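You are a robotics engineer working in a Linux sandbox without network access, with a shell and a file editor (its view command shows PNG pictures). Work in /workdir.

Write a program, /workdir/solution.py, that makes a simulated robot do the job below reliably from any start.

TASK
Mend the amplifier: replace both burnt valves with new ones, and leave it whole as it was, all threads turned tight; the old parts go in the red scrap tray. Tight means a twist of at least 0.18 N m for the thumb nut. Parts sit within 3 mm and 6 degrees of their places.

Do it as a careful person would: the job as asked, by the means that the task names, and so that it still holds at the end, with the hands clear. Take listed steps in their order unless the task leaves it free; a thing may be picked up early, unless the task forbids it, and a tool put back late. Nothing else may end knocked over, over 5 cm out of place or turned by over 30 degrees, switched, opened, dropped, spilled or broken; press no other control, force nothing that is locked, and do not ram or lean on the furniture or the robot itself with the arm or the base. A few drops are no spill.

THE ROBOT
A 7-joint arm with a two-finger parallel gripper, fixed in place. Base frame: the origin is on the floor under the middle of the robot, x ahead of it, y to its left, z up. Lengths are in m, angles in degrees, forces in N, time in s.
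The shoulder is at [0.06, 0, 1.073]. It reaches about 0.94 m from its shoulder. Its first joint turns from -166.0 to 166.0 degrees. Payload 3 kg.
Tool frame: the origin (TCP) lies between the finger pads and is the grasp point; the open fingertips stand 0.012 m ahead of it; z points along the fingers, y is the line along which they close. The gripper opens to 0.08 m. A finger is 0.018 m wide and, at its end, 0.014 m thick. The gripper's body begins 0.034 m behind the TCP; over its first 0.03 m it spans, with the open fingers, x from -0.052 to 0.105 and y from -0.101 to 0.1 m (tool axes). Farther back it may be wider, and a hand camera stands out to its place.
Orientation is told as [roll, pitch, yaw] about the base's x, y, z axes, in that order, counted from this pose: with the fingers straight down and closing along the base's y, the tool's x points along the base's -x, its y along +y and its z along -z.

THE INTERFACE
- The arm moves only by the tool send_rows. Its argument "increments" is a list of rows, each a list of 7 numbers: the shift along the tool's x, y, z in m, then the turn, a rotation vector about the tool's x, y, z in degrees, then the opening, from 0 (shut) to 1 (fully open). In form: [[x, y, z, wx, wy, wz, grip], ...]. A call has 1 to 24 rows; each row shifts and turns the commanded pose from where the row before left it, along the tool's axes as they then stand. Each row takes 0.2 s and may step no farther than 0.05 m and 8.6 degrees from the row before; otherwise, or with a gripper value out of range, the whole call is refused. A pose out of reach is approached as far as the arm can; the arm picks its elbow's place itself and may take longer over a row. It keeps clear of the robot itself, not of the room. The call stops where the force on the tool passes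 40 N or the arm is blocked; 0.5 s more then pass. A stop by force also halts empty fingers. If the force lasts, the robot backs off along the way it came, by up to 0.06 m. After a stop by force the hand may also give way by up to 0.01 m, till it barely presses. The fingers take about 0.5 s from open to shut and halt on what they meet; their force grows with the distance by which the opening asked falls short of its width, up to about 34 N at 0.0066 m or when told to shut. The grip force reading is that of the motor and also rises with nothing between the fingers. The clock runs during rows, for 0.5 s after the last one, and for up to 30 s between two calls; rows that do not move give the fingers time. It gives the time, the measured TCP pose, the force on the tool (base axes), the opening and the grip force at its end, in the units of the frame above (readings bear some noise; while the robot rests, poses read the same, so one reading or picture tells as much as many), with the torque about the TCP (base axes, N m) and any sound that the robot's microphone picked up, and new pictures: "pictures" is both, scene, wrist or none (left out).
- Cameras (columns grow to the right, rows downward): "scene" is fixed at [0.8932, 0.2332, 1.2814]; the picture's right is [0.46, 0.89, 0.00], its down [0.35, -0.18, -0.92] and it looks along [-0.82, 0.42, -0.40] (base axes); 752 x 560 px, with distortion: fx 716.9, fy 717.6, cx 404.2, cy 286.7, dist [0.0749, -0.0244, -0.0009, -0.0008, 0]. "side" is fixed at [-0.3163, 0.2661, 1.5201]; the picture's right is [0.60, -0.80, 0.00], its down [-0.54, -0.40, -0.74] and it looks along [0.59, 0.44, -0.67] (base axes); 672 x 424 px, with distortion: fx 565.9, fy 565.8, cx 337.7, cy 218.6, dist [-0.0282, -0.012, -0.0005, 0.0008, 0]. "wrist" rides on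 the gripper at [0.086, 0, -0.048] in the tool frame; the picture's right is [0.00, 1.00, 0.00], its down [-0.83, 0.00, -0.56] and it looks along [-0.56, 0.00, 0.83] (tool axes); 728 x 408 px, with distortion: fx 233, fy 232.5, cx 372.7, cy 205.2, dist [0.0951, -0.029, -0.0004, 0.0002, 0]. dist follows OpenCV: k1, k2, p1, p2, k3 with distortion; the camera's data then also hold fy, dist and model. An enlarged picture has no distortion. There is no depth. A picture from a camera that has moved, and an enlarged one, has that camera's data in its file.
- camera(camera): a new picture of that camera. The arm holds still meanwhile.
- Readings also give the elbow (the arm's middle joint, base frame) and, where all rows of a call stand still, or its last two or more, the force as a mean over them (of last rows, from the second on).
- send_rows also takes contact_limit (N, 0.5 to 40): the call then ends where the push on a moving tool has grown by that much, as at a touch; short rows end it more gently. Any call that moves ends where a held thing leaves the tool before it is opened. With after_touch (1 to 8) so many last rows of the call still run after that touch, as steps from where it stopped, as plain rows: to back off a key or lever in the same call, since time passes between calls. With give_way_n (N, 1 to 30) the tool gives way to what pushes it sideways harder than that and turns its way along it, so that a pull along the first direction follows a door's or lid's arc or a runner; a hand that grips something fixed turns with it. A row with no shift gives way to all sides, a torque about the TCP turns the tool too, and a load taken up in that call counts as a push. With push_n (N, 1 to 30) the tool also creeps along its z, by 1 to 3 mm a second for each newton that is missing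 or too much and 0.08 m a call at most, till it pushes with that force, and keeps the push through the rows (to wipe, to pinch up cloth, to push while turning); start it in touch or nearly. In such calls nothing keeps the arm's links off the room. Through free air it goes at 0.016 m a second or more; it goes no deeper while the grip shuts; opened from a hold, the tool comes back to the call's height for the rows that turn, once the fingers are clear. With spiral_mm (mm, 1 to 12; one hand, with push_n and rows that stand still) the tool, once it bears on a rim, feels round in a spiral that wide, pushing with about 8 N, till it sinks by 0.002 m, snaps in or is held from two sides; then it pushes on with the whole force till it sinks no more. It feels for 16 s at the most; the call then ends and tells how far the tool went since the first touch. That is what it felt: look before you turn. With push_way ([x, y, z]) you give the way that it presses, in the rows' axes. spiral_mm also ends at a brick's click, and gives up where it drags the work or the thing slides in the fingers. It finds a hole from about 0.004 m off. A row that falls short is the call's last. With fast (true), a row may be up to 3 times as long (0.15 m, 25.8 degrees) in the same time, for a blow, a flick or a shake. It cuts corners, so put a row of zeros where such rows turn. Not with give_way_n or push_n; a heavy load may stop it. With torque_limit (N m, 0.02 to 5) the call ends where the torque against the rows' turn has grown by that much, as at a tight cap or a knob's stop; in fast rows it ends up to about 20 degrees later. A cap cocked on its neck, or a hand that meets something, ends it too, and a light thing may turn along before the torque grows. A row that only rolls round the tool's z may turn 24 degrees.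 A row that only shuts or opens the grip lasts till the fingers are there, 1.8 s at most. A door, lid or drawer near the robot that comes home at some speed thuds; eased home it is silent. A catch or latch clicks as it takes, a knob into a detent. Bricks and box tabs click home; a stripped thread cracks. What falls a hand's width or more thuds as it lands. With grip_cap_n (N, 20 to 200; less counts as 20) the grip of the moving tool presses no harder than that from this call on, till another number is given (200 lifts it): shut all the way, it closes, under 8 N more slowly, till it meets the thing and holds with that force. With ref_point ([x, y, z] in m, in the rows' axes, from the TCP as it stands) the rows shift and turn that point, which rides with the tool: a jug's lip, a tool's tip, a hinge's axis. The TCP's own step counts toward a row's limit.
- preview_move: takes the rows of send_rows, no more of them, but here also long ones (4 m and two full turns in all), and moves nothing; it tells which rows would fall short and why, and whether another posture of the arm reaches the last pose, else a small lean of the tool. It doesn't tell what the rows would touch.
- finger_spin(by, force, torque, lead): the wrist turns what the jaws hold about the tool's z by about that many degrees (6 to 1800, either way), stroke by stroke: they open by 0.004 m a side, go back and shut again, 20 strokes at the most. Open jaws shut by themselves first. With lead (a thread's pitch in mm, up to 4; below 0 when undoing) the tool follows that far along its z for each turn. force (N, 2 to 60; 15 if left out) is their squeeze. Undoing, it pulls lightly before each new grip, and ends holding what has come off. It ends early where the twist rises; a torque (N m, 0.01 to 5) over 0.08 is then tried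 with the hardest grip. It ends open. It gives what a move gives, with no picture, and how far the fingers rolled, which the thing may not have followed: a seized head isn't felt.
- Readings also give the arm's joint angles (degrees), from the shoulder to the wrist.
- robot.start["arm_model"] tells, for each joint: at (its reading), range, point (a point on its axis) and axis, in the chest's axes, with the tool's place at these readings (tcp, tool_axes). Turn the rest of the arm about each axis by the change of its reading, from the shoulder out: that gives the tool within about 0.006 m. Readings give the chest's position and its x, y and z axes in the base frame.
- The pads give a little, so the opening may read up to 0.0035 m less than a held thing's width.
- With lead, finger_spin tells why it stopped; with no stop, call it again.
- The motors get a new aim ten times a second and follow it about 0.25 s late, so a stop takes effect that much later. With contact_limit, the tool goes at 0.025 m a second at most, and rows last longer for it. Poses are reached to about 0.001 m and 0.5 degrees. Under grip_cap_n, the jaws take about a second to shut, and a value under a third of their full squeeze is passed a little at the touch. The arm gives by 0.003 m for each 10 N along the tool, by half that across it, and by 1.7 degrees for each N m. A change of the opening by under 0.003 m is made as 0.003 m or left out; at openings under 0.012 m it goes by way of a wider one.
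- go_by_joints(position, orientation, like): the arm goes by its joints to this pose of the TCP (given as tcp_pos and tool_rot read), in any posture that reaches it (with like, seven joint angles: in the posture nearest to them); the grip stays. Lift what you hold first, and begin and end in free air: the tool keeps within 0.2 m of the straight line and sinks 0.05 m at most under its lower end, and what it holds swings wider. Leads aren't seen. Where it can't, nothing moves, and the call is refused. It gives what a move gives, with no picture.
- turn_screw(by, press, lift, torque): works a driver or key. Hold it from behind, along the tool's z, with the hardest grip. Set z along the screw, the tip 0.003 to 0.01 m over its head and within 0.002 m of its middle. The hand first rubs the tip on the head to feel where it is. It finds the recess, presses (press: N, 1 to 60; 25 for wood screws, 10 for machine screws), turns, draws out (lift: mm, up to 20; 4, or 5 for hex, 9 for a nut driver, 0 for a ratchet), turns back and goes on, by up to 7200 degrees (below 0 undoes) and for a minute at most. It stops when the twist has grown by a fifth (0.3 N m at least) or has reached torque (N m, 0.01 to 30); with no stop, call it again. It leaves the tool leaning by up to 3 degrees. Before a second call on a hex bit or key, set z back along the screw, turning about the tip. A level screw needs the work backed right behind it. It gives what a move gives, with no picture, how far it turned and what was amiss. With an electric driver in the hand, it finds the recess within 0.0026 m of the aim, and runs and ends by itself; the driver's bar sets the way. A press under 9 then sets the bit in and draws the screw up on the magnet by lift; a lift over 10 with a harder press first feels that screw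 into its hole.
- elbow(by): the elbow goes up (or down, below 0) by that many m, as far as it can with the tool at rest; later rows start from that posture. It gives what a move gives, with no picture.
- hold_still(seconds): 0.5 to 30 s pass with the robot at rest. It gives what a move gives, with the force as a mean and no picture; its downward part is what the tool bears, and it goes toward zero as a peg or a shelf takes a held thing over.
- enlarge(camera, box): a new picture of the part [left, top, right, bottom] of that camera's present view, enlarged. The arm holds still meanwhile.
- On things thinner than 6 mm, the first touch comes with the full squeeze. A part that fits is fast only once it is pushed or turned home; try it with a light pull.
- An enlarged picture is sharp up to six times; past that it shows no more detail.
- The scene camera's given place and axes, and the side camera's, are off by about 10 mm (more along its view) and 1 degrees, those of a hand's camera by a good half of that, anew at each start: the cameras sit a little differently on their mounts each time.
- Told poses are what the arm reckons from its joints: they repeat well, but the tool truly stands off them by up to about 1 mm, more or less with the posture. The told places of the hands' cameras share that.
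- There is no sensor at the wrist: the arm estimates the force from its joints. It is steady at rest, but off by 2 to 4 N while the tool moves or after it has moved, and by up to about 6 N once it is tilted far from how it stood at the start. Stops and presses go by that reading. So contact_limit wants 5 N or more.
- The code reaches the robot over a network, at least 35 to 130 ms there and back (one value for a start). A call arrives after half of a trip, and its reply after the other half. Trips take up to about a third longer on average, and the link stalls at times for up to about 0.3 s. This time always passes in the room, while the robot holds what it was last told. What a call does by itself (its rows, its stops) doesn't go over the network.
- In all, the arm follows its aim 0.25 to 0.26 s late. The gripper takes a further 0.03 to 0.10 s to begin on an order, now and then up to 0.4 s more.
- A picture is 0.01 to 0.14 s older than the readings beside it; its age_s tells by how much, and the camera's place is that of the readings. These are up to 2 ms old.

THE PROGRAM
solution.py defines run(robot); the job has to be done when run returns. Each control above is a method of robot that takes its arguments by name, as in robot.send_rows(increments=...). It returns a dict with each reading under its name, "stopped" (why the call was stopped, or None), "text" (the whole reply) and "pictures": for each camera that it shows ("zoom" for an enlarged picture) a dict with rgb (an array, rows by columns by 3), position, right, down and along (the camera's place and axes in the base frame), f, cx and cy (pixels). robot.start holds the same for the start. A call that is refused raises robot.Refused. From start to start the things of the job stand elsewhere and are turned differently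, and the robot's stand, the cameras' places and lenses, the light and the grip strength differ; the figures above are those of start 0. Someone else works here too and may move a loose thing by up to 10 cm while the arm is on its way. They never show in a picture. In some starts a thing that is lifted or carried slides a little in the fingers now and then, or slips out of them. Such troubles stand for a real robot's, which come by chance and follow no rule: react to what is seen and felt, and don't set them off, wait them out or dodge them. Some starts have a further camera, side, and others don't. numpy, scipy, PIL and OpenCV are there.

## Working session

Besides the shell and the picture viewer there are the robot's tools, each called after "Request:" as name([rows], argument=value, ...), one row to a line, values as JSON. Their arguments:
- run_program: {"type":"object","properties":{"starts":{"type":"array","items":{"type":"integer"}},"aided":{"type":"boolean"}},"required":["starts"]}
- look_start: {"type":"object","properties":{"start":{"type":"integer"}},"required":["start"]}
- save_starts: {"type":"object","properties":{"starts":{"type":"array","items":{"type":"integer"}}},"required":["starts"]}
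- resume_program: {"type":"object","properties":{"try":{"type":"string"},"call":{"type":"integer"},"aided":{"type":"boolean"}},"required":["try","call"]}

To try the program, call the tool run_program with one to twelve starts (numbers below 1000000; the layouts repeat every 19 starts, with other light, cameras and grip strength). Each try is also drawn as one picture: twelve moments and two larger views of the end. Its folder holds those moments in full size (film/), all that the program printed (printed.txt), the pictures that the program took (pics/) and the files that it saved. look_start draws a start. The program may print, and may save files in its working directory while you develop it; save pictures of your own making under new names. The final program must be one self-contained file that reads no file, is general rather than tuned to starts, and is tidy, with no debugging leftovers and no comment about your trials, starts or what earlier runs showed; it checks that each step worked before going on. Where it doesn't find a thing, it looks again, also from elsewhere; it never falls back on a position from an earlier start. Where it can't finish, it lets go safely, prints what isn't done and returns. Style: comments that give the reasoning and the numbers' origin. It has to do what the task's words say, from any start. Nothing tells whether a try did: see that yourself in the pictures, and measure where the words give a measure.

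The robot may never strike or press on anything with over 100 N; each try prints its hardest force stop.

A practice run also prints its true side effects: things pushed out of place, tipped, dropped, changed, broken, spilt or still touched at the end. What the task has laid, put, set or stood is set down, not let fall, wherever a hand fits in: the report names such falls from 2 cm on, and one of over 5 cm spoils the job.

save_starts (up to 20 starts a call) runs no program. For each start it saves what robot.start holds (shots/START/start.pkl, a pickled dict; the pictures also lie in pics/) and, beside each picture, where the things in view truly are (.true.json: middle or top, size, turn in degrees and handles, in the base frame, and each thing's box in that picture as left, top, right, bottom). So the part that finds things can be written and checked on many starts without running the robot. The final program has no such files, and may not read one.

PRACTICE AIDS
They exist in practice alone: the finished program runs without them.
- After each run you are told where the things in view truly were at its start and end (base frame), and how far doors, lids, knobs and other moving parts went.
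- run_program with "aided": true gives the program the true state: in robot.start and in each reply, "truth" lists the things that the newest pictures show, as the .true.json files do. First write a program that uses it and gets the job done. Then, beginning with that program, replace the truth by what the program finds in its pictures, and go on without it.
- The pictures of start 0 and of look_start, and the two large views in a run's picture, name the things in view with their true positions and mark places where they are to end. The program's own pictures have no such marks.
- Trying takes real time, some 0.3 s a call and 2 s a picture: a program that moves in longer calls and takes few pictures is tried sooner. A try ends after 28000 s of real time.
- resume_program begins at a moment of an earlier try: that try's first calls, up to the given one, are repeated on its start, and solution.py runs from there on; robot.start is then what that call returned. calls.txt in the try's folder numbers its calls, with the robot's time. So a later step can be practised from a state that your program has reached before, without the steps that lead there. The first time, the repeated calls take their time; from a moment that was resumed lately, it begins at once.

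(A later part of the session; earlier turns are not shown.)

```bash
cd /workdir/dev; cat p85_job.py
```

```text
# ---------------------------------------------------------------------------------------------
# Where each thing can be held, and where it can be put.
# ---------------------------------------------------------------------------------------------

UPRIGHTING = grasp_at([0, 0, 0.049], 2 * GLASS_RADIUS, 70, 180, 0.005)      # the usual grasp for it


def laid(flat, cost, steepest=30):
    """A valve that came upright is laid with its base down and its dome raised by some degrees."""
    floor = place(flat, VALVE_SKIN)[:, 2].min()
    turns = [(flat[1] @ rot_y(-raised), raised / 8) for raised in range(0, steepest + 1, 15)]
    return [((np.append(flat[0][:2], resting("old", floor * UP, R)[0][2]), R), cost + more) for R, more in turns]


class Porter(Handler):
    holder_home = None      # where the holder stood before it was moved aside

    def holds(self, name):
        """Pairs of grasps and of the poses that the thing may be taken to have."""
        pose = self.scene.poses[name]
        if name == "nut":
            return [(nut_grasps() + nut_end_grasps(), spun(pose, range(0, 360, 15)))]
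        if name == "bar":
            return [(bar_grasps(), [(pose, 0)])]
        if name == "holder":
            # At the end of its reach the hand has to lean; the jaws then tip the light block a little.
            tipped = [(chain(pose, (0.018 * (UP - rot_x(a) @ UP), rot_x(a))), abs(a) / 3) for a in (0, -8, 8)]
            return [(holder_grasps(), tipped)]
        if standing(pose):
            return [(top_grasps(range(-40, 41, 10)), spun(pose, range(0, 360, 15)))]
        # A lying valve is round, so the jaws may close a little off the level.
        return [(side_grasps(), spun(pose, range(-24, 25, 6), 0.1)),
                (end_grasps(), spun(pose, range(-48, 49, 8), 0.02))]

    def plan_move(self, name, goals):
        return cheapest([self.plan(name, grasps, starts, goals) for grasps, starts in self.holds(name)])

    def parking(self, name, avoid=None):
        """Places on the bare bench at which the hand has room; avoid are points to keep clear of."""
        yaws = self.front() + np.arange(0, 360, 30)
        if is_valve(name):
            # With its dome toward the robot, a valve is taken by a hand that leans away from it.
            turns = [(rot_z(yaw) @ rot_y(92), abs(wrap(yaw - self.front())) / 90) for yaw in yaws]
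            places = self.free_places(name, turns, 0.012, self.on_bench(0.10, -0.13), 96, avoid)
            later = self.rate(name, [(pose, UPRIGHTING) for pose, _ in places]) if places else []
            steepest = 75 if name == self.held else 30      # once it is held, the grasp is not free to choose
            return [pair for (pose, cost), more in zip(places, later) if np.isfinite(more)
                    for pair in laid(pose, cost + more, steepest)]
        if name == "holder":
            p, R = self.holder_home or self.scene.poses[name]
            turns = [(R @ rot_z(yaw), abs(yaw) / 30) for yaw in (0, -15, 15, 90)]
            places = [(pose, cost + self.uprighting_cost(pose))
                      for pose, cost in self.free_places(name, turns, 0.006, p, 80, avoid)]
            return [(pose, cost) for pose, cost in places if np.isfinite(cost)]
        if name == "bar":
            turns = [(rot_z(yaw), 0) for yaw in yaws]
            return self.free_places(name, turns, 0.012, self.on_bench(-0.14, -0.14), 60, avoid)
        # A hand that low turns the nut by 70 degrees at most, so righting it may take two moves. By its
        # centre of gravity it falls upright from 36 degrees, and onto its side from 115. Its top then
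        # had best face the robot.
        turns = [(rot_z(yaw) @ rot_y(tilt), cost + (tilt > 30) * abs(wrap(yaw - self.front())) / 45) for yaw in yaws
                 for tilt, cost in ((0, 0), (15, 3), (28, 6), (NUT_LEAN, 20), (90, 30), (110, 33), (180, 60))]
        return self.free_places(name, turns, 0.02, self.on_bench(-0.05, -0.115), 252, avoid)

    def uprighting_cost(self, holder):
        holes = [pose for x in HOLE_X for pose, _ in spun(lifted(holder, HOLDER_HEIGHT, x), range(0, 360, 30))]
        return self.rate("holder", [(hole, UPRIGHTING) for hole in holes]).min()

    def tray_places(self, name):
        tray, places = self.scene.poses["tray"], []
        solids = self.scene.solids(name, "bench")
        for x, y in ((-0.04, 0), (0.04, 0), (0, -0.025), (0, 0.025), (-0.02, -0.02), (0.02, 0.02), (0, 0)):
            for yaw in range(0, 360, 45):
                flat = resting("old", place(tray, [x, y, TRAY_FLOOR]), tray[1] @ rot_z(yaw) @ LYING)
                room = nearest(solids, place(flat, VALVE_SKIN) + 0.012 * UP).min()
                places += laid(flat, 2 * (x == y == 0) - 50 * room) if room > 0.005 else []
        return places

    def hole_places(self):
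        return [pair for hole in self.vacant(self.holes()) for pair in spun(hole, range(0, 360, 15))]

    def plan_stowing(self, name):
        goals = self.tray_places(name) if name in OLD else self.hole_places() if name in NEW else self.parking(name)
        return self.plan_move(name, goals)

    def stow(self, plan):
        self.take(plan)
        self.put_away()

    def put_away(self):
        """Get the held thing out of the hand: into the tray or the holder if it belongs there."""
        with contextlib.suppress(NoRoom):
            if self.held in OLD and self.refusals < 3:
                tool = self.carry(self.tray_places(self.held))
                self.check_from_hover("tray")
                return self.set_down(*tool)
            if self.held in NEW and self.refusals < 3:
                return self.stand_in_holder(self.hole_places())
        with contextlib.suppress(NoRoom):
            if self.refusals < 5:
                return self.set_down(*self.carry(self.parking(self.held)))
        self.let_go_here()

    def stand_in_holder(self, goals):
        """The leaning hand hides the holder from its camera, so the touch has to tell that it is in."""
        tool = self.carry(goals)
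        if abs(self.feel_in(*tool, SPIGOT_LENGTH, 8)) > 0.006:
            self.fail(tool, "holder", f"{self.held} does not go into it")
        self.release(tool)
        self.doubted["holder"] = self.scene.poses["holder"]     # feeling round may have dragged it

    def move_to(self, plan):
        if plan.name == "holder" and self.holder_home is None:
            self.holder_home = self.scene.poses["holder"]
        self.take(plan)
        self.set_down(*self.carry([(plan.goal, 0)]))

    def make_room(self, planner):
        """Move a loose thing away that keeps the planner from finding a plan. Tells whether it could."""
        loose = [name for name in ("bar", "nut", *NEW) if not self.mounted(name)]
        loose += ["holder"] if len(self.vacant(self.holes())) == 2 else []
        for names in [[name] for name in loose] + [loose]:
            self.scene.ignored = names
            wanted = planner()
            self.scene.ignored = []
            names = [name for name in names if wanted and name != wanted.name]
            if names:
                hand = np.vstack([HAND_BODY, *finger_points(wanted.grasp.width + 2 * wanted.grasp.gap)])
                hand = np.vstack([place(wanted.grasp.pose, hand), SKINS[kind(wanted.name)]])
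                hand = np.vstack([place(wanted.start, hand), place(wanted.goal, hand)])
                name = min(names, key=lambda name: nearest(SOLIDS[kind(name)](self.scene.poses[name]), hand).min())
                plan = self.plan_move(name, self.parking(name, avoid=hand))
                if plan:
                    self.move_to(plan)
                    return True
        return False

    def slides(self, name):
        """The poses nearby that a thing can be slid to, on its level and without meeting anything."""
        pose = self.scene.poses[name]
        centre = middle(name, pose)
        solids = self.scene.solids(name, "bench") + [lambda points: self.scene.inboard(points) - 0.03]
        ends = []
        for length, yaw, angle in itertools.product((0.02, 0.04, 0.065, 0.11), self.front() + np.arange(0, 360, 30),
                                                    range(-60, 61, 30) if name == "bar" else [0]):
            way = [chain((centre + k * length * direction(yaw), rot_z(k * angle)), (pose[0] - centre, pose[1]))
                   for k in np.linspace(0, 1, 9)]
            room = nearest(solids, np.array([place(step, SKINS[kind(name)]) for step in way]) + 0.003 * UP).min(1)
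            under = middle(name, way[-1]) + ring(0.015, 0.0, count=4)
            level = all(self.on_deck(point) == self.on_deck(centre) for point in under)
            if level and room.min() > min(room[0], 0.002) - 0.001:
                ends.append(way[-1])
        return ends

    def plan_dragging(self, name):
        """Fingertips on top of a thing, and a slide after which more of its steep grasps have room."""
        pose = self.scene.poses[name]
        floor = footing(name, pose)[2]
        tools = [(chain(start, grasp.pose), grasp)
                 for grasps, starts in self.holds(name) for start, _ in starts for grasp in grasps]
        steep = [grasp._replace(pose=chain(inverse(pose), tool)) for tool, grasp in tools if tool[1][2, 2] < -0.8
                 and place(tool, finger_points(grasp.width + 2 * grasp.gap))[..., 2].min() > floor]
        steep, ends = steep[::len(steep) // 40 + 1], [pose] + self.slides(name)
        costs = self.rate(name, list(itertools.product(ends, steep))).clip(0, 20).reshape(len(ends), -1).mean(1)
        # Where it takes more than one slide, room at the height of the hand's body shows the way.
        above = np.array([middle(name, end) + 0.05 * UP for end in ends])
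        costs -= 150 * nearest(self.scene.solids(name, "bench"), above).clip(0, 0.05)
        goals = [(ends[k], costs[k]) for k in np.argsort(costs)[:12] if costs[k] < costs[0] - 1]
        say('DRAGS', name, len(steep), len(ends), costs[0], np.sort(costs)[:3])
        top = place(pose, SKINS[kind(name)])
        top = top[top[:, 2] > top[:, 2].max() - 0.006]
        touches = [touch._replace(pose=chain(inverse(pose), touch.pose), cost=touch.cost + 50 * np.linalg.norm(offset))
                   for offset in 0.7 * (top - top.mean(0))[::max(1, len(top) // 8)]
                   for touch in fingertip_touches(top.mean(0) + offset)]
        return self.plan(name, touches, [(pose, 0)], goals)

    def drag_out(self, name):
        """Where the jaws can't get round a thing, the pads' rubber draws it over the wood. Tells whether it could."""
        plan = self.plan_dragging(name)
        if plan:
            (p, R), goal = chain(plan.start, plan.grasp.pose), chain(plan.goal, plan.grasp.pose)
            say('DRAG', name, 1000 * local(self.scene.frame, p), R[:, 2], 1000 * (goal[0] - p) @ self.scene.frame[1], rotvec(goal[1] @ R.T)[2])
            self.asked_opening = 0.0
            self.travel(p + HOVER * UP, R)
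            self.failed.append((p, R))      # should the thing not follow, the next try touches it elsewhere
            self.doubted[name] = plan.start
            if self.lower(p, R, beyond=0.008) < 0.012:
                self.doubted[name] = self.scene.poses[name] = plan.goal
                self.move([*goal[0][:2], self.p[2]], goal[1], 0.004, push_n=TOUCH, push_way=(R.T @ -UP).tolist())
            self.rise()
        return bool(plan)


# ---------------------------------------------------------------------------------------------
# The job. Each step is chosen from how things stand, so it goes on from any mishap.
# ---------------------------------------------------------------------------------------------

PITCH = 0.8             # mm, of the M5 stud
TIGHT = 0.30            # N m; well over the 0.18 asked for


def plugging_grasps():
    """From all sides of the mark; best with the hand camera, along the tool's x, over mark and arrow."""
    return [grasp._replace(pose=chain((np.zeros(3), rot_z(yaw)), grasp.pose),
                           cost=grasp.cost + angle_between(grasp.pose[1][:, 2], -UP) / 10
                           + 2 * ramp(abs(wrap(yaw - 180)), 45, 75))
            for grasp in top_grasps(range(-40, 41, 10))[::2] for yaw in range(0, 360, 15)]


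class Job(Porter):
    def __init__(self, robot):
        self.plugged = set()    # new valves that have snapped in
        self.cleared = set()    # new valves that were laid out in the open
        self.marked = set()     # standing ones whose pose tells where the mark is
        self.tight = False
        super().__init__(robot)

    def note(self, reply):
        """A pop is a valve leaving its socket. It can't be seen which one, so both are plugged in anew."""
        if "pop" in reply["text"]:
            self.plugged.clear()
        return super().note(reply)

    def take(self, plan):
        for names in (self.plugged, self.cleared, self.marked):
            names.discard(plan.name)
        pulling, others = is_valve(plan.name) and self.mounted(plan.name), set(self.plugged)
        super().take(plan)
        if pulling:             # then the pop was its own
            self.plugged = others

    # The nut

    def spin(self, **arguments):
        """The jaws open between the strokes, so the nut does not count as held meanwhile."""
        self.held = None
        reply = self.note(self.robot.finger_spin(force=20, **arguments))
        self.scene.poses["nut"] = lifted(*self.seats("nut"), np.clip(self.nut_height(), 0, THREAD))
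        say('spin', 1000 * self.nut_height())
        return reply["stopped"] or ""

    def reseat(self, p):
        """The hand creeps up or down the nut by up to 0.5 mm a stroke, so it is put back between calls."""
        self.open_jaws()
        self.move(p, down(self.here()[6]))

    def nut_height(self):
        return self.held_pose()[0][2] - self.amp(z=NUT_SEAT)[2]

    def plan_nut(self):
        """Straight down on the nut and on the stud, for the wrist has to turn it."""
        starts, goals = (spun(pose, range(0, 360, 15)) for pose in (self.scene.poses["nut"], *self.seats("nut")))
        return self.plan("nut", nut_grasps()[:1], starts, starts if self.mounted("nut") else goals)

    def nut_is_free(self):
        """On its thread it resists a pull of 3.5 mm with 12 N, about half of what would tip the amplifier."""
        self.set_opening(0.0)
        z = self.p[2]
        self.shift(0.0035 * UP)
        risen = self.p[2] - z
        say('free?', 1000 * risen, self.force)
        self.shift(-0.0035 * UP)
        return risen > 0.0025

    def take_nut_off(self, plan):
        self.grip(plan)
        p, turned, self.tight = self.p, 0.0, False
        while "come off" not in self.spin(by=-1800, torque=1.0, lead=-PITCH):
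            turned += max(360, abs(self.reply["fingers rolled"])) / 360 * PITCH / 1000
            self.reseat(p + min(turned, THREAD) * UP)
            # The strokes' own light pulls miss a nut that is off but binds a little.
            if turned > 0.75 * THREAD and self.nut_is_free():
                break
            if turned > 2 * THREAD:
                raise Mishap("nut", "it has not come off")
        self.hold("nut")
        self.set_opening(0.0)
        self.lift(STUD_TOP - NUT_SEAT + 0.009 - self.nut_height())
        self.step_out()
        self.put_away()

    def put_nut_on(self, plan):
        self.take(plan)
        p, R = self.carry(spun(*self.seats("nut"), range(0, 360, 15)))
        self.check_from_hover("bar")
        if abs(self.feel_in(p + THREAD * UP, R, STUD_TOP - NUT_SEAT - THREAD, 4)) > 0.004:
            self.fail((p, R), "bar", "the nut does not go onto the stud")
        tight = self.screw_down(np.append(self.p[:2], p[2] + 0.005))
        self.rise()
        self.scene.poses["nut"], = self.seats("nut")
        top = self.amp(z=NUT_SEAT + NUT_HEIGHT)
        felt = self.feel_top(top, 0.009) if tight else None
        say('top', felt and 1000 * (felt - top[2]))
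        if felt is None or abs(felt - top[2]) > 0.002:
            raise Mishap("nut", "it has not come down tight on the bar")
        self.tight = True

    def screw_down(self, p):
        """It takes six turns, made in short calls. Tells whether the nut got tight.

        Fingertips that reach the bar turn it and lever the valves out. At p they are 8 mm over it,
        and still on 7 mm of the nut's head when that is down.
        """
        for angle in [360] + [720] * 6:
            stopped = self.spin(by=angle, torque=TIGHT, lead=PITCH)
            self.reseat(p)
            if stopped and "twist" not in stopped:
                break
            if stopped and self.prove_tight():
                return True
        return False

    def prove_tight(self):
        """Turn the nut on with the full grip and read the twist, which has 0.06 N m of noise."""
        idle = np.mean([self.note(self.robot.hold_still(seconds=0.5))["torque"][2] for _ in range(3)])
        self.set_opening(0.0)
        twists = [0.0]
        while len(twists) < 14 and min(twists[-2:]) < TIGHT:
            self.send([[0, 0, 0, 0, 0, 3.0]])
            twists.append(self.reply["torque"][2] - idle)
        say('twists', idle, np.round(twists, 2))
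        self.open_jaws()
        return min(twists[-2:]) >= TIGHT

    # The bar

    def bar_goals(self):
        """The way round that it was is preferred, though its ends look alike."""
        return spun(*self.seats("bar"), (0, 180), 0.1)

    def plan_bar(self):
        return self.plan("bar", bar_grasps()[:2], [(self.scene.poses["bar"], 0)], self.bar_goals())

    def put_bar_on(self, plan):
        self.take(plan)
        tool = self.carry(self.bar_goals())
        self.check_from_hover("amp")
        if abs(self.feel_in(*tool, STUD_TOP - POST_TOP, 4)) > 0.004:
            self.fail(tool, "amp", "the bar does not go down onto its post")
        self.release(tool)

    def handy(self, name):
        """Whether the bar or the nut stands on the bench so that it can be taken and put on."""
        p, R = self.scene.poses[name]
        planner = self.plan_nut if name == "nut" else self.plan_bar
        return R[2, 2] > 0.995 and p[2] < self.scene.bench + 0.002 and bool(planner())

    # The new valves

    def plan_uprighting(self, names):
        """A lying valve goes into the holder; if the hand is cramped there, first out into the open."""
        upright = cheapest([self.plan_stowing(name) for name in names])
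        if upright and upright.cost < 6:
            return upright
        clearing = cheapest([self.plan_move(name, self.parking(name)) for name in names if name not in self.cleared])
        return upright if upright and (clearing is None or upright.cost < clearing.cost + 4) else clearing

    def upright(self, plan):
        if standing(plan.goal):
            return self.stow(plan)
        self.move_to(plan)
        self.cleared.add(plan.name)

    def seek_mark(self, name):
        """If the mark faces a side from which nothing can be seen, a third of a turn brings it round."""
        if self.locate_mark(name):
            return self.marked.add(name)
        plan = self.plan_move(name, spun(self.scene.poses[name], (-120, 120)))
        if plan is None:
            raise GiveUp("the white mark was not found")
        self.stand_anew(plan)

    def stand_anew(self, plan):
        self.take(plan)
        self.stand_in_holder([(plan.goal, 0)])

    def socket_goals(self, name):
        return [(socket, 0) for socket in self.vacant(self.sockets(), but=name)]

    def plan_plugging(self, name):
        return self.plan(name, plugging_grasps(), [(self.scene.poses[name], 0)], self.socket_goals(name))

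    def plan_turning(self, name):
        """The hand that suits the socket may not suit the valve as it stands; it then stands it anew."""
        grasps = plugging_grasps()
        costs = np.min([self.rate(name, [(socket, grasp) for grasp in grasps])
                        for socket, _ in self.socket_goals(name)], 0)
        costs += [grasp.cost for grasp in grasps]
        best = np.argsort(costs)[:30]
        goals = [(pose, np.min(costs[best] + self.rate(name, [(pose, grasps[k]) for k in best])))
                 for hole in self.vacant(self.holes(), but=name) for pose, _ in spun(hole, range(0, 360, 30))]
        return self.plan_move(name, [(pose, 2 * cost) for pose, cost in goals if np.isfinite(cost)])

    def plug_in(self, plan):
        name = plan.name
        self.take(plan)
        tool = self.carry(self.socket_goals(name))
        self.check_from_hover("amp")
        if self.feel_in(*tool, SPIGOT_LENGTH, 4) < 0.010:
            self.push_home()
        if not self.snapped:
            self.fail(tool, "amp", f"{name} does not snap into its socket")
        self.plugged.add(name)
        self.release(tool)
        del self.doubted[name]

    # What comes next

    def plan_holder_back(self):
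        p, R = self.holder_home
        solids = self.scene.solids("holder", "bench")
        goals = [((p + [x, y, 0], R), 100 * np.hypot(x, y)) for x in (0, -0.012, 0.012) for y in (0, -0.012, 0.012)]
        goals = [(pose, cost) for pose, cost in goals if nearest(solids, place(pose, SKINS["holder"])).min() > 0.003]
        return self.plan_move("holder", goals)

    def holder_away(self):
        """Whether it was moved aside and is not yet back, to within half of what would be out of place."""
        if self.holder_home is None or "holder" not in self.scene.poses:
            return self.holder_home is not None
        shift, turned = chain(inverse(self.holder_home), self.scene.poses["holder"])
        return bool(np.linalg.norm(shift) > 0.025 or abs(heading(turned[:, 0])) > 15)

    def strays(self):
        """The parts that have come off the amplifier, but do not lie as they should."""
        return [name for name in ("nut", "bar", *OLD)
                if not (self.mounted(name) or (self.scrapped(name) if name in OLD else self.handy(name)))]

    def steps(self):
        """What could be done next, the most pressing first, as pairs of a planner and a doer of its plan."""
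        def stowing(names):
            return [(functools.partial(self.plan_stowing, name), self.stow) for name in names]

        poses = self.scene.poses
        loose = [name for name in ("nut", "bar", *OLD, *NEW) if not self.mounted(name)]
        litter = [name for name in loose if self.on_deck(middle(name, poses[name]))]
        fresh = [name for name in NEW if name not in self.plugged]
        lying = [name for name in fresh if not standing(poses[name])]
        steps = stowing(self.strays())
        if set(litter) & set(NEW):
            steps.append((lambda: self.plan_uprighting(set(litter) & set(NEW)), self.upright))
        # Taking apart. A mounted part also comes off again if something lies under it.
        if "nut" not in loose:
            steps += [(self.plan_nut, self.take_nut_off)] if fresh or not self.tight else []
        elif fresh or litter:
            valves = [name for name in OLD if name not in loose] + (sorted(self.plugged) if litter else [])
            steps += stowing(valves if "bar" in loose else ["bar"])
        if steps:
            return steps
        # Putting together
        for name in fresh:
            if name in self.marked:
                return [(lambda: self.plan_plugging(name), self.plug_in),
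                        (lambda: self.plan_turning(name), self.stand_anew)]
            if name not in lying:
                return [(lambda: name, self.seek_mark)]
        if lying:
            steps = [(lambda: self.plan_uprighting(lying), self.upright)]
            if self.cleared:    # one lies in the open, so it is at the holder that the hand lacks room
                steps.append((lambda: self.plan_move("holder", self.parking("holder")), self.move_to))
            return steps
        if "bar" in loose:
            return [(self.plan_bar, self.put_bar_on)]
        if "nut" in loose:
            return [(self.plan_nut, self.put_nut_on)]
        return [(self.plan_holder_back, self.move_to)] if self.holder_away() else []

    def advance(self, steps):
        """Do the first step that there is room for, if need be with less to spare; else make room.

        A finger that grazes something only stops the hand, but after two failed tries, making room
        comes before that risk.
        """
        def do_step():
            for planner, doer in steps:
                if plan := planner():
                    doer(plan)
                    return True
            return False

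        def make_room():
            stuck = self.strays() or [name for name in NEW if self.caution < 1 and not standing(self.scene.poses[name])]
            return (any(self.make_room(planner) for planner, _ in steps) or any(map(self.drag_out, stuck))
                    or any(self.make_room(functools.partial(self.plan_dragging, name)) for name in stuck))

        second, third = (0.3, do_step), (1.0, make_room)
        for self.caution, action in ((1.0, do_step), *((second, third) if len(self.failed) < 2 else (third, second)),
                                     (0.3, make_room)):
            if action():
                return
        raise GiveUp("the hand has no room for the next step")

    def look_again(self):
        """The things that others rest on come first. Small ones wait while a held thing hides half the view."""
        bases = "amp", "holder", "tray"
        for name in sorted(self.doubted, key=lambda name: name not in bases):
            if name != self.held and (not self.held or name in bases or self.mounted(name)):
                self.find_again(name, self.doubted[name])
                del self.doubted[name]
                self.marked.discard(name)
                if not self.mounted(name):
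                    self.plugged.discard(name)

    def mend(self):
        self.survey()
        # The job takes 10 to 14 steps; the rest is for mending mishaps.
        for _ in range(50):
            try:
                self.caution = 1.0
                self.look_again()
                if self.held:
                    self.put_away()
                elif steps := self.steps():
                    self.advance(steps)
                else:
                    self.check_tray(OLD)
                    if not self.steps():
                        return
            except (Mishap, NoRoom) as trouble:
                print(trouble)
                say('MISHAP', trouble)
                if isinstance(trouble, Mishap) and trouble.name in self.scene.poses:
                    self.doubted[trouble.name] = self.scene.poses[trouble.name]
                with contextlib.suppress(Mishap):
                    self.back_off()
        raise GiveUp("too many steps went wrong")

    def left_undone(self):
        if "amp" not in self.scene.poses:
            return ["the whole job"]
        wants = [(self.scrapped(name), f"{name} is not in the tray") for name in OLD]
        wants += [(name in self.plugged, f"{name} is not plugged in") for name in NEW]
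        wants += [(self.mounted("bar"), "the bar is not on"), (self.tight, "the nut is not back on tight"),
                  (not self.holder_away(), "the holder is not back in its place")]
        return [lack for done, lack in wants if not done]


def run(robot):
    job = Job(robot)
    try:
        job.mend()
        print("The amplifier is mended.")
        say('DONE')
    except (GiveUp, NoRoom, Mishap, robot.Refused) as trouble:
        print(f"Giving up: {trouble}.")
        say('GIVEUP', trouble, _tb.format_exc()[-900:])
        with contextlib.suppress(GiveUp, NoRoom, Mishap, robot.Refused):
            if job.held:
                job.put_away()
        with contextlib.suppress(Mishap, robot.Refused):
            job.let_go_here() if job.held else job.back_off()
        print("Not done: " + "; ".join(job.left_undone()))
```

```bash
cd /workdir/dev; W=200 ./lg 050_start509 | grep -v "spot new" | grep -B14 -A22 "did not shut" | cut -c1-200; python3 final.py
```

```text
@229 lower [0.6923,-0.3539,2.0026]
#236 send_r 1r t650 [0.201,0.6978,0.8447] [0,10,0] F [-1,-6,24] Tz 0.05 o 0.0275 36 q [91,48,-19,83,29,57,61]  heard: snap
@236 pushed 0.014 [0.201,0.6978,0.8447] [-0.6,-6.3,24.2] True
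@239 PLAN bar 0.9019 [0.0,0.0,13.8] [0.0,0.0,-1.0] 32.0 goal [0.0,0.0,138.0]
@242 confirm bar 0.9962 [0.0593,-0.0652,-0.0301] -0.0951
@243 lower [1.1359,-0.4423,0.2949]
@247 confirm amp 0.6739 [0.7171,0.2481,0.0339] -0.4623
#248 send_r 23r contact=6.0 t677 [0.1746,0.7246,0.8838] [0,0,135] F [0,-1,3] Tz 0.15 o 0.0307 36 q [82,45,-2,79,1,56,-55] stopped in row 22: TOUCH
@248 lower [1.1745,-0.1118,0.0026]
@254 amp again 0.9839 [-0.2251,-0.0145,0.0996] [-0.0033,-0.0,0.0348]
@258 examine bar 0.9787 [-0.2756,0.3618,137.8175] -0.1978
@258 PLAN nut 1.3417 [0.0,0.0,14.8] [0.0,0.0,-1.0] 26.0 goal [0.0,0.0,146.0]
@260 confirm nut 0.9896 [0.1543,0.3519,-0.0924] 0.0
@261 lower [-0.8661,-0.6601,-0.2517]
@262 MISHAP nut: the jaws did not shut to its width
@268 examine nut 0.2955 [-43.3331,-121.2586,12.8464] 93.8411
@270 spot nut 1.0 [-127.383,-88.6802,8.0]
@270 spot nut 0.6653 [70.617,-228.6802,8.0]
@270 spot nut 0.6471 [-131.383,-228.6802,8.0]
@270 spot nut 0.5799 [90.617,-224.6802,8.0]
@270 spot nut 0.565 [50.617,-230.6802,8.0]
@270 spot nut 0.462 [-161.383,-226.6802,8.0]
@274 examine nut 0.9898 [-128.5015,-85.3317,7.9781] 44.9741
@274 PLAN nut 3.2509 [0.0,0.0,14.8] [0.0,0.0,-1.0] 26.0 goal [0.0,0.0,146.0]
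@276 confirm nut 0.9141 [-0.2323,-0.5893,-0.0464] 0.0
@277 lower [0.1234,-0.1797,-0.929]
@281 confirm bar 0.8616 [-0.2454,-0.2342,-0.1277] 0.107
#282 send_r 20r contact=6.0 t735 [0.1732,0.7248,0.8978] [0,0,120] F [0,0,2] Tz 0.11 o 0.025 36 q [82,44,-1,79,1,58,-39] stopped in row 18: TOUCH
@282 lower [-0.2255,0.0882,-0.9974]
#283 finger force=20 by=360 torque=0.3 lead=0.8 t762 [0.1735,0.7243,0.8975] [0,0,119] F [-2,0,0] Tz 0.02 o 0.039 0 q [71,45,13,78,-11,58,-33]  fingers rolled: 360.0 strokes: 4
@283 spin 4.7029
#286 finger force=20 by=720 torque=0.3 lead=0.8 t814 [0.1736,0.7244,0.8959] [0,0,119] F [-1,-1,1] Tz 0.1 o 0.039 0 q [64,47,24,79,-20,59,-27]  fingers rolled: 720.0 strokes: 6
@286 spin 3.1028
#289 finger force=20 by=720 torque=0.3 lead=0.8 t865 [0.1737,0.7244,0.8969] [0,-1,119] F [-1,-1,-1] Tz 0.14 o 0.0385 0 q [61,47,27,79,-22,59,-27]  fingers rolled: 720.0 strokes: 6
@289 spin 4.1039
#292 finger force=20 by=720 torque=0.3 lead=0.8 t904 [0.1733,0.7247,0.8969] [0,0,103] F [0,-1,1] Tz -0.01 o 0.0382 0 q [63,47,24,79,-20,59,-12] the twist at the wrist rose to the torque asked for fing
@292 spin 4.1027
unused local deck_outlines {'eye'}
unused local nut_face_outlines {'eye'}
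unused local holder_outlines {'eye'}
unused local card_outlines {'eye'}
unused local score {'yaw'}
unused local score {'yaw'}
unused local score {'yaw'}
2631 lines
```

```bash
sed -n 1,60p /tmp/final_solution.py; echo ......; sed -n 380,800p /tmp/final_solution.py
```

```text
"""Mend the valve amplifier: nut and bar off, burnt valves into the tray, new ones in, bar and nut on.

The hand camera finds and measures the things, and a model of the bench made from that checks every
move. A lying new valve is first stood up in the wooden holder, where its white mark can be seen
and its dome gripped. Each step is chosen from how things stand, so the job goes on from a mishap.
"""

import contextlib
import copy
import functools
import itertools
from collections import namedtuple

import cv2
import numpy as np
from scipy import ndimage, optimize, spatial
from scipy.spatial.transform import Rotation

UP = np.array([0.0, 0.0, 1.0])
FINGERS_DOWN = np.diag([-1.0, 1.0, -1.0])      # the tool's axes at roll = pitch = yaw = 0


class GiveUp(Exception):
    """A step failed for good; the message says what was wrong."""


class NoRoom(Exception):
    """A step can't be done as things stand; another one may have to come first."""


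class Mishap(Exception):
    """A step failed in a way that a fresh look at the named thing and another try may mend."""

    def __init__(self, name, message):
        super().__init__(f"{name}: {message}")
        self.name = name


# ---------------------------------------------------------------------------------------------
# Geometry. Lengths are in m, angles in degrees. A pose is a pair (position, rotation matrix).
# ---------------------------------------------------------------------------------------------

def unit(v):
    v = np.asarray(v, float)
    return v / np.maximum(np.linalg.norm(v, axis=-1, keepdims=True), 1e-12)


def turn(axis, angle):
    return Rotation.from_rotvec(np.multiply.outer(angle, unit(axis)), degrees=True).as_matrix()


def rot_x(angle):
    return turn([1, 0, 0], angle)


def rot_y(angle):
    return turn([0, 1, 0], angle)


def rot_z(angle):
......
# ---------------------------------------------------------------------------------------------

MOUNT_DOUBT = [0.006] * 3 + [0.6] * 3       # the hand camera's error by the data sheet


class View:
    """A picture. mount is the camera's error (shift and turn in its own axes), shared by reference.

    gains on red, green and blue take out its colour cast; what is burnt out stays white.
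    """

    def __init__(self, picture, mount=None, gains=1.0):
        self.picture = picture
        self.rgb = np.minimum(picture["rgb"] * gains, 255 * np.min(gains)).astype(np.float32)
        axes = np.stack([picture["right"], picture["down"], picture["along"]], 1)
        self.told = np.array(picture["position"], float), Rotation.from_matrix(axes).as_matrix()
        self.mount = np.zeros(6) if mount is None else mount
        self.f = np.array([picture["f"], picture.get("fy", picture["f"])])
        self.centre = np.array([picture["cx"], picture["cy"]])
        self.dist = picture.get("dist")
        self.open = np.ones(self.rgb.shape[:2], np.uint8)

    def without(self, bodies, border):
        """The same view, blind where these convex bodies (sets of points) and a border round them are."""
        view = copy.copy(self)
        view.open = self.open.copy()
        for body in bodies:
            hull = cv2.convexHull(self.project(body).astype(np.int32))
            cv2.fillConvexPoly(view.open, hull, 0)
            cv2.polylines(view.open, [hull], True, 0, int(1 + 2 * border * self.scale(body.mean(0))))
        return view

    def pose(self, extra=0.0):
        error = self.mount + extra
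        return chain(self.told, (error[:3], from_rotvec(error[3:])))

    def project(self, points, extra=0.0):
        p = local(self.pose(extra), points)
        xy = np.clip(p[..., :2] / np.maximum(p[..., 2:], 1e-3), -4, 4)
        if self.dist is not None:
            k1, k2, p1, p2, k3 = self.dist
            x, y = xy[..., 0], xy[..., 1]
            r2 = np.minimum(x * x + y * y, 3.3)         # the lens model holds only inside the picture
            xy = xy * (1 + k1 * r2 + k2 * r2 ** 2 + k3 * r2 ** 3)[..., None] + np.stack(
                [2 * p1 * x * y + p2 * (r2 + 2 * x * x), p1 * (r2 + 2 * y * y) + 2 * p2 * x * y], -1)
        return self.centre + self.f * xy

    def scale(self, point):
        """Pixels to the metre at a point's distance."""
        return self.f[0] / max(local(self.pose(), point)[2], 0.03)

    def hit(self, pixel, z):
        """Where a pixel's ray meets the level z."""
        xy = (np.asarray(pixel, float) - self.centre) / self.f
        if self.dist is not None:
            xy = cv2.undistortPoints(xy.reshape(1, 1, 2), np.eye(3), np.array(self.dist))[0, 0]
        eye, axes = self.pose()
        ray = axes @ [*xy, 1.0]
        return eye + ray * (z - eye[2]) / min(ray[2], -1e-3)

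    def read(self, pixels, image=None):
        """Colours at a 2-d array of pixels, and whether the scene is in view there."""
        u, v = pixels.astype(np.float32).transpose(2, 0, 1)
        image = self.rgb if image is None else image
        return (cv2.remap(image, u, v, cv2.INTER_LINEAR, borderMode=cv2.BORDER_REPLICATE),
                cv2.remap(self.open, u, v, cv2.INTER_NEAREST) > 0)

    def read_plane(self, points):
        """Like read, for a grid of points; smoothed to the grid's spacing to take out the grain."""
        pixels = self.project(points)
        spacing = np.median(np.linalg.norm(np.diff(pixels, axis=1), axis=-1))
        return self.read(pixels, cv2.GaussianBlur(self.rgb, (0, 0), max(0.5, 0.4 * spacing)))

    def sees(self, points, solids, margin=-0.0005):
        """Whether the line of sight to each point misses the solids."""
        toward = unit(self.pose()[0] - points)
        steps = np.concatenate([np.arange(0.003, 0.04, 0.003), np.arange(0.04, 0.16, 0.008)])
        return nearest(solids, points[:, None] + steps[:, None] * toward[:, None]).min(1) > margin

    def balance(self, points):
        """The further gains that make a grey thing at these points look grey. Stronger tints are other things."""
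        colours, seen = self.read(self.project(points.reshape(1, -1, 3)))
        logs = np.log(colours[seen] + 1)
        tints = np.vstack([np.zeros(3), logs - logs.mean(1, keepdims=True)])
        return np.exp(-np.median(tints[np.abs(tints).max(1) < 0.2], axis=0))


def plane(pose, x_range, y_range, z, cell):
    """A level grid of points in a pose's frame; rows run along its y, columns along its x."""
    x, y = np.meshgrid(np.arange(*x_range, cell), np.arange(*y_range, cell))
    return place(pose, np.stack([x, y, np.full_like(x, z)], -1))


def ramp(value, zero, one):
    return np.clip((value - zero) / (one - zero), 0, 1).astype(np.float32)


class Colours:
    """Soft colour classes. They rest on ratios of the channels, which the light hardly changes.

    Typical (log red/green, log green/blue) once the cast is out: grey (0, 0), bench wood
    (0.21, 0.29), the bar (0.35, 0.2), brass (0.19, 0.64), the tray (0.76, 0.07).
    """

    def __init__(self, rgb, seen=True):
        logs = np.log(rgb + 8.0)
        rg, gb = logs[..., 0] - logs[..., 1], logs[..., 1] - logs[..., 2]
        warmth, hue, self.light = rg + gb, rg - gb, logs.mean(-1)
        woody = seen & (warmth > 0.25) & (warmth < 0.8) & (hue > -0.28) & (hue < 0.0)
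        wood_warmth, wood_hue, self.wood_light = (
            np.median(v[woody]) if woody.sum() > 50 else default
            for v, default in ((warmth, 0.53), (hue, -0.11), (self.light, np.median(self.light))))
        self.seen = seen
        hue, warmth = hue - wood_hue, warmth / wood_warmth
        self.red = ramp(hue, 0.35, 0.55) * ramp(gb, 0.4, 0.3) * seen
        self.brown = (ramp(hue, 0.08, 0.18) * ramp(hue, 0.6, 0.45)
                      * ramp(warmth, 0.3, 0.5) * ramp(warmth, 2.1, 1.7) * seen)
        self.brass = ramp(hue, -0.06, -0.18) * ramp(warmth, 0.45, 0.65) * seen
        self.wood = ramp(warmth, 0.45, 0.7) * ramp(np.abs(hue), 0.26, 0.16) * ramp(warmth, 2.0, 1.7) * seen
        self.grey = ramp(np.abs(warmth), 0.75, 0.45) * seen
        self.dark = ramp(self.light - self.wood_light, -0.35, -0.8) * seen
        self.pale = self.grey * ramp(self.light - self.wood_light, -0.2, 0.1)


def search(points, cell, radius, score, yaws, count=1, apart=0.02):
    """The best places of a pattern on a grid, as (score, point, yaw against the grid's x).

    score(mean, yaw) rates all places at once; mean(image, shape) averages an image over the part of
    the pattern for which shape(x, y) is true.
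    """
    n = int(radius / cell)
    x, y = np.meshgrid(np.arange(-n, n + 1) * cell, np.arange(-n, n + 1) * cell)
    best, best_yaw = np.full(points.shape[:2], -np.inf), np.zeros(points.shape[:2])
    for yaw in yaws:
        c, s = direction(yaw)[:2]

        def mean(image, shape):
            kernel = shape(c * x + s * y, c * y - s * x).astype(np.float32)
            return cv2.filter2D(np.float32(image), -1, kernel / kernel.sum(), borderType=cv2.BORDER_CONSTANT)

        rated = score(mean, yaw)
        best_yaw[rated > best] = yaw
        best = np.maximum(best, rated)
    best[:n], best[-n:], best[:, :n], best[:, -n:] = [-np.inf] * 4      # the pattern juts out there
    found = []
    for _ in range(count):
        at = np.unravel_index(np.argmax(best), best.shape)
        found.append((best[at], points[at], best_yaw[at]))
        best[np.linalg.norm(points - points[at], axis=-1) < apart] = -np.inf
    return found


def within(x0, x1, y0, y1):
    return lambda x, y: (x >= x0) & (x <= x1) & (y >= y0) & (y <= y1)


def around(r0, r1, x0=0.0):
    return lambda x, y: (np.hypot(x - x0, y) >= r0) & (np.hypot(x - x0, y) <= r1)


# How the inside of an outline differs from its surroundings, in the logarithms of red, green and
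# blue (None: in any way). Those whose weights sum to zero are blind to shadows.
DARKER, GREYER = np.array([-0.5, -0.5, -0.5]), np.array([-2.0, 0.0, 2.0])
REDDER, YELLOWER = np.array([1.0, -1.0, 0.0]), np.array([0.5, 0.8, -0.6])


def trace(view, pose, outlines, solids, spacing, extra=0.0):
    """The parts of a thing's outlines that a view shows, one outline at a time.

    Yields points (thing's frame), their pixels, the outward normals there, and the contrast.
    """
    for loop, contrast, *keep in outlines(local(pose, view.pose(extra)[0])):
        points = subdivide(loop, spacing)
        pixels = view.project(place(pose, points), extra)
        tangent = unit(np.roll(pixels, -1, 0) - np.roll(pixels, 1, 0))
        normal = tangent[:, ::-1] * [1, -1] * np.sign(cv2.contourArea(np.float32(pixels), True))
        use = np.sum(tangent * np.roll(tangent, 1, 0), 1) > 0.9         # corners have no normal
        use &= keep[0](points) if keep else True
        use &= view.read(pixels[None])[1][0] & view.sees(place(pose, points), solids)
        if use.any():
            yield points[use], pixels[use], normal[use], contrast


def hunt(views, outlines, pose, spread, solids):
    """Try many poses round a rough one, ever closer, for the most contrast across the outlines."""
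    draws = np.random.default_rng(0).normal(size=(1000, 6))
    for width, shrink in ((0.003, 1.0), (0.002, 0.5), (0.001, 0.25), (0.0005, 0.1)):
        tries = np.vstack([np.zeros(6), draws * spread * shrink])
        p, R = pose[0] + tries[:, :3], from_rotvec(tries[:, 3:]) @ pose[1]
        score = np.zeros(len(tries))
        for view in views:
            size = max(1.0, width * view.scale(pose[0]))
            image = np.log(cv2.GaussianBlur(view.rgb, (0, 0), size / 2) + 20)
            for points, _, normal, contrast in trace(view, pose, outlines, solids, 0.003):
                pixels = view.project(p[:, None] + points @ R.transpose(0, 2, 1))
                (inside, seen), (outside, also) = (view.read(pixels + k * normal, image) for k in (-size, size))
                step = np.linalg.norm(inside - outside, axis=2) if contrast is None else (inside - outside) @ contrast
                score += np.where(seen & also, np.clip(step, -0.3, 0.8), 0.2).sum(1)
        pose = p[np.argmax(score)], R[np.argmax(score)]
    return pose


def find_edges(view, pose, outlines, reach, solids, extra):
    """Look across a thing's outlines for the picture's edges, up to reach to either side.

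    Returns the outlines' points (thing's frame), their normals and edges (pixels), and weights.
    """
    scale = view.scale(pose[0])
    half = max(3.0, reach * scale)
    offsets = np.linspace(-half, half, 2 * int(min(half * 2, 20)) + 1)
    image = np.log(cv2.GaussianBlur(view.rgb, (0, 0), max(0.8, half / 12)) + 20)
    columns = [(np.zeros((0, 3)), np.zeros((0, 2)), np.zeros((0, 2)), np.zeros(0))]
    for points, pixels, normal, contrast in trace(view, pose, outlines, solids, max(0.0012, 4 / scale), extra):
        colours, seen = view.read(pixels[:, None] + offsets[:, None] * normal[:, None], image)
        inward = -np.gradient(colours, offsets, axis=1)
        strength = np.linalg.norm(inward, axis=2) if contrast is None else inward @ contrast
        peak = np.where((strength[:, 1:-1] >= strength[:, :-2]) & (strength[:, 1:-1] > strength[:, 2:]),
                        (strength * np.exp(-0.7 * (offsets / half) ** 2))[:, 1:-1], 0)
        at = peak.argmax(1) + 1
        a, b, c = (strength[np.arange(len(at)), at + k] for k in (-1, 0, 1))
        fraction = np.clip(0.5 * (a - c) / np.minimum(a - 2 * b + c, -1e-6), -1, 1)
        edge = pixels + (offsets[at] + fraction * (offsets[1] - offsets[0]))[:, None] * normal
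        # An edge counts fully from a step of about a fifth of the local brightness on.
        weight = ramp(peak.max(1) * max(1.2, half / 12) * 2.5, 0.03, 0.2)
        columns.append([column[seen.all(1)] for column in (points, normal, edge, weight)])
    return [np.concatenate(column) for column in zip(*columns)]


def fit(views, outlines, pose, spread, reaches, solids=(), calibrate=False):
    """Move a thing's pose till its outlines lie on the edges in all views.

    spread says how far the pose may be off (shift along and turn about the base's axes). Each
    view may shift by 0.3 mm and 0.05 degrees of its own, for the arm's posture errors; with
    calibrate, the hand camera's mount error is solved too.
    Returns the pose and the share of the outlines that found their edge.
    """
    mount = MOUNT_DOUBT if calibrate else [1e-7] * 6
    own = [slice(12 + 6 * k, 18 + 6 * k) for k in range(len(views))]
    x, first, share = np.zeros(own[-1].stop), pose, 0.0
    for reach in reaches:
        # While the mount is still unknown, each view has to find its edges by itself.
        slack = reach if calibrate and reach > 0.002 else 0.0003
        sigma = np.concatenate([spread, mount] + [[slack] * 3 + [0.05] * 3] * len(views))
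        edges = [find_edges(view, pose, outlines, reach, solids, x[6:12] + x[part])
                 for view, part in zip(views, own)]
        for tolerance in np.geomspace(reach, reach / 5, 5):
            normal_matrix, gradient = np.eye(len(x)), x / sigma
            good, total = 0.0, 0
            for view, part, (points, normal, edge, weight) in zip(views, own, edges):
                camera, world = view.pose(x[6:12] + x[part]), place(pose, points)
                seen = local(camera, world)
                miss = np.sum((view.project(world, x[6:12] + x[part]) - edge) * normal, 1) * seen[:, 2] / view.f[0]
                slope = np.column_stack([normal, -np.sum(normal * seen[:, :2], 1) / seen[:, 2]])
                pull = slope @ camera[1].T
                J = np.zeros((len(points), len(x)))
                J[:, :6] = np.hstack([pull, np.radians(np.cross(world - pose[0], pull))])
                J[:, 6:12] = J[:, part] = np.hstack([-slope, np.radians(np.cross(slope, seen))])
                J *= sigma
                # Neighbouring points share their errors, so each counts as a loose measurement.
                w = weight / (1 + (miss / tolerance) ** 2) ** 2 / max(0.0005, 2 * tolerance) ** 2
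                normal_matrix += J.T @ (w[:, None] * J)
                gradient += J.T @ (w * miss)
                good += np.sum(np.sqrt(weight) * (np.abs(miss) < np.maximum(0.0005, seen[:, 2] / view.f[0])))
                total += len(points)
            x -= sigma * np.linalg.solve(normal_matrix, gradient)
            pose, share = (first[0] + x[:3], from_rotvec(x[3:6]) @ first[1]), good / max(total, 30)
    if calibrate:
        views[0].mount += x[6:12]
    return pose, share


# ---------------------------------------------------------------------------------------------
# The things of the job, each in a frame of its own. Sizes were measured in enlarged pictures.
# ---------------------------------------------------------------------------------------------

BENCH_GUESS = 0.74      # the usual height of a workbench; the pictures then measure it
ORIGIN = np.zeros(3), np.eye(3)

# Amplifier: origin on the bench under the stud, x along the bar, y away from the front panel.
DECK, SOCKET_TOP, POST_TOP, STUD_TOP = 0.054, 0.060, 0.130, 0.150
SOCKET_X = (-0.038, 0.038)
DECK_FRONT, DECK_BACK, DECK_HALF = -0.038, 0.122, 0.150
ARROW_TIP, ARROW_BASE, ARROW_HALF, ARROW_TOP = -0.0187, -0.0276, 0.005, 0.0546
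# Bar and nut: origin in the middle of the underside.
BAR_HALF, BAR_THICKNESS, BAR_HOLE = (0.056, 0.016), 0.008, 0.0102
NUT_RADIUS, NUT_HEIGHT, NUT_FACE, NUT_HOLE = 0.013, 0.015, 0.0124, 0.0032
NUT_NECK, NECK_RADIUS, NUT_LEAN = 0.005, 0.0065, 42.0      # at that tilt it rests on both rims
NUT_SEAT = POST_TOP + BAR_THICKNESS
# Valve: origin in the underside of its base, z toward the dome, x toward the white mark.
BASE_RADIUS, BASE_HEIGHT, GLASS_RADIUS, VALVE_TOP = 0.016, 0.020, 0.0143, 0.072
PINS_RADIUS, PINS_LENGTH, SPIGOT_LENGTH = 0.010, 0.011, 0.014
DOME_CENTRE = VALVE_TOP - GLASS_RADIUS
# Holder and tray: origin in the middle of the underside, x along the long side.
HOLDER_HALF, HOLDER_HEIGHT, HOLDER_HOLE, HOLE_X = (0.065, 0.028), 0.024, 0.011, (-0.034, 0.034)
TRAY_HALF, TRAY_HEIGHT, TRAY_FLOOR, TRAY_WALL = (0.085, 0.0625), 0.032, 0.004, 0.004
# Instruction card: origin at the right end of its foot, leaning back along y.
CARD_WIDTH, CARD_LENGTH, CARD_LEAN = 0.42, 0.30, 20.0
CLUTTER_HEIGHT = 0.040      # taken for other things on the bench; guitar parts stand up to 35 mm


def lifted(pose, z, x=0.0):
    return place(pose, [x, 0.0, z]), pose[1]


def amp_solids(pose):
    return [box(pose, [-DECK_HALF, DECK_FRONT, 0], [DECK_HALF, DECK_BACK, DECK]),
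            box(pose, [-0.125, -0.056, 0.010], [0.045, DECK_FRONT, 0.040]),         # knobs
            box(pose, [-0.131, 0.074, DECK], [-0.068, 0.102, 0.106]),               # transformers: core, bells
            box(pose, [-0.126, 0.060, DECK], [-0.074, 0.116, 0.100]),
            box(pose, [0.059, 0.073, DECK], [0.139, 0.103, 0.120]),
            box(pose, [0.066, 0.056, DECK], [0.133, 0.120, 0.112]),
            cylinder(pose, 0.018, DECK, 0.106, 0.022, 0.092), cylinder(pose, 0.013, DECK, 0.105, -0.030, 0.095),
            cylinder(pose, 0.0052, DECK, POST_TOP), cylinder(pose, 0.0025, DECK, STUD_TOP),
            *[cylinder(pose, BASE_RADIUS, DECK, SOCKET_TOP, x) for x in SOCKET_X]]


def bar_solids(pose):
    return [box(pose, [-BAR_HALF[0], -BAR_HALF[1], 0], [*BAR_HALF, BAR_THICKNESS])]


def nut_solids(pose):
    return [cylinder(pose, NUT_RADIUS, NUT_NECK, NUT_HEIGHT), cylinder(pose, NECK_RADIUS, 0, NUT_NECK)]


def valve_solids(pose):
    return [cylinder(pose, BASE_RADIUS, 0, BASE_HEIGHT), capsule(pose, GLASS_RADIUS, BASE_HEIGHT, DOME_CENTRE),
            cylinder(pose, PINS_RADIUS, -SPIGOT_LENGTH, 0)]


def holder_solids(pose):
    return [box(pose, [-HOLDER_HALF[0], -HOLDER_HALF[1], 0], [*HOLDER_HALF, HOLDER_HEIGHT])]


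def tray_solids(pose):
    x, y = TRAY_HALF
    outside = box(pose, [-x, -y, 0], [x, y, TRAY_HEIGHT])
    inside = box(pose, [TRAY_WALL - x, TRAY_WALL - y, TRAY_FLOOR], [x - TRAY_WALL, y - TRAY_WALL, 1.0])
    return [lambda points: np.maximum(outside(points), -inside(points))]


def card_face(pose):
    return pose[0], pose[1] @ rot_x(-CARD_LEAN)


def card_solids(pose):
    return [box(card_face(pose), [-CARD_WIDTH, 0, -0.01], [0, 0.15, CARD_LENGTH])]


SOLIDS = dict(amp=amp_solids, bar=bar_solids, nut=nut_solids, old=valve_solids, new=valve_solids,
              holder=holder_solids, tray=tray_solids, card=card_solids)


def kind(name):
    return name.split()[0]


def prism(loop, height):
    return np.vstack([loop, loop + height * UP])


VALVE_SKIN = np.vstack([ring(r, z, count=12) for r, z in (
    (0.004, -SPIGOT_LENGTH), (PINS_RADIUS, -PINS_LENGTH), (BASE_RADIUS, 0), (BASE_RADIUS, 0.01),
    (BASE_RADIUS, BASE_HEIGHT), (GLASS_RADIUS, 0.033), (GLASS_RADIUS, 0.045), (GLASS_RADIUS, DOME_CENTRE),
    (0.010, VALVE_TOP - 0.004), (0.003, VALVE_TOP))])
NUT_SKIN = np.vstack([ring(r, z, count=12) for r, z in (
    (NECK_RADIUS, 0), (NUT_RADIUS, NUT_NECK), (NUT_RADIUS, NUT_HEIGHT))])
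BAR_SKIN = prism(subdivide(rounded_rectangle(*BAR_HALF, 0.002, 0), 0.008), BAR_THICKNESS)
# The nut would fit inside the holder's outline, so its middle line is marked too.
HOLDER_SKIN = np.vstack([prism(subdivide(rounded_rectangle(*HOLDER_HALF, 0.001, 0), 0.008), HOLDER_HEIGHT),
                         np.linspace([-0.045, 0, 0.007], [0.045, 0, 0.007], 7)])
SKINS = dict(old=VALVE_SKIN, new=VALVE_SKIN, nut=NUT_SKIN, bar=BAR_SKIN, holder=HOLDER_SKIN)


# Outlines depend on the eye's place in the thing's frame. Each is a loop of points, its contrast
# and, if only a part of it can be trusted, a test for that part.

def deck_outlines(eye):
    arrows = [(np.array([[x, ARROW_TIP, ARROW_TOP], [x - ARROW_HALF, ARROW_BASE, ARROW_TOP],
                         [x + ARROW_HALF, ARROW_BASE, ARROW_TOP]]), REDDER) for x in SOCKET_X]
    half_depth = (DECK_BACK - DECK_FRONT) / 2
    deck = rounded_rectangle(DECK_HALF, half_depth, 0.001, DECK) + [0, DECK_FRONT + half_depth, 0]
    return arrows + [(deck, None, lambda p: p[:, 1] < 0.04)]


def bar_outlines(eye):
    body = prism(rounded_rectangle(*BAR_HALF, 0.006, 0.0), BAR_THICKNESS)

    def near_rim(x):        # the far rim has the hole's own brown wall beside it, and no contrast
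        return lambda p: np.sum((p - [x, 0, 0])[:, :2] * unit(eye - [x, 0, 0])[:2], 1) > -0.001

    return [(silhouette(body, eye), None)] + [(ring(BAR_HOLE, BAR_THICKNESS, x), None, near_rim(x)) for x in SOCKET_X]


def nut_face_outlines(eye):
    return [(ring(NUT_FACE, NUT_HEIGHT), YELLOWER), (ring(NUT_HOLE, NUT_HEIGHT), -YELLOWER)]


def nut_outlines(eye):
    """Head and neck where they stand out against the background, and the hole unless seen at a slant."""
    def beside(solid):
        return lambda p: solid(p + np.linspace(-0.02, 0.02, 21)[:, None, None] * unit(eye - p)).min(0) > 0.0005

    head, neck = nut_solids(ORIGIN)
    return [(silhouette(prism(ring(NUT_RADIUS, NUT_NECK), NUT_HEIGHT - NUT_NECK), eye), -GREYER, beside(neck)),
            (silhouette(prism(ring(NECK_RADIUS, 0.0), NUT_NECK), eye), -GREYER, beside(head)),
            (ring(NUT_HOLE, NUT_HEIGHT * (eye[2] > 0)), DARKER, lambda p: np.abs(unit(eye - p)[:, 2]) > 0.4)]


def whole_amp_outlines(eye):
    """The amplifier with its bar and nut on."""
    outlines = deck_outlines(eye)
    for part, z in ((bar_outlines, POST_TOP), (nut_face_outlines, NUT_SEAT)):
        for loop, contrast, *keep in part(eye - z * UP):
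            outlines.append((loop + z * UP, contrast, *keep))
    return outlines


def assembled_solids(pose):
    valves = [valve_solids(lifted(pose, SOCKET_TOP, x)) for x in SOCKET_X]
    return (amp_solids(pose) + valves[0] + valves[1] + bar_solids(lifted(pose, POST_TOP))
            + nut_solids(lifted(pose, NUT_SEAT)))
```

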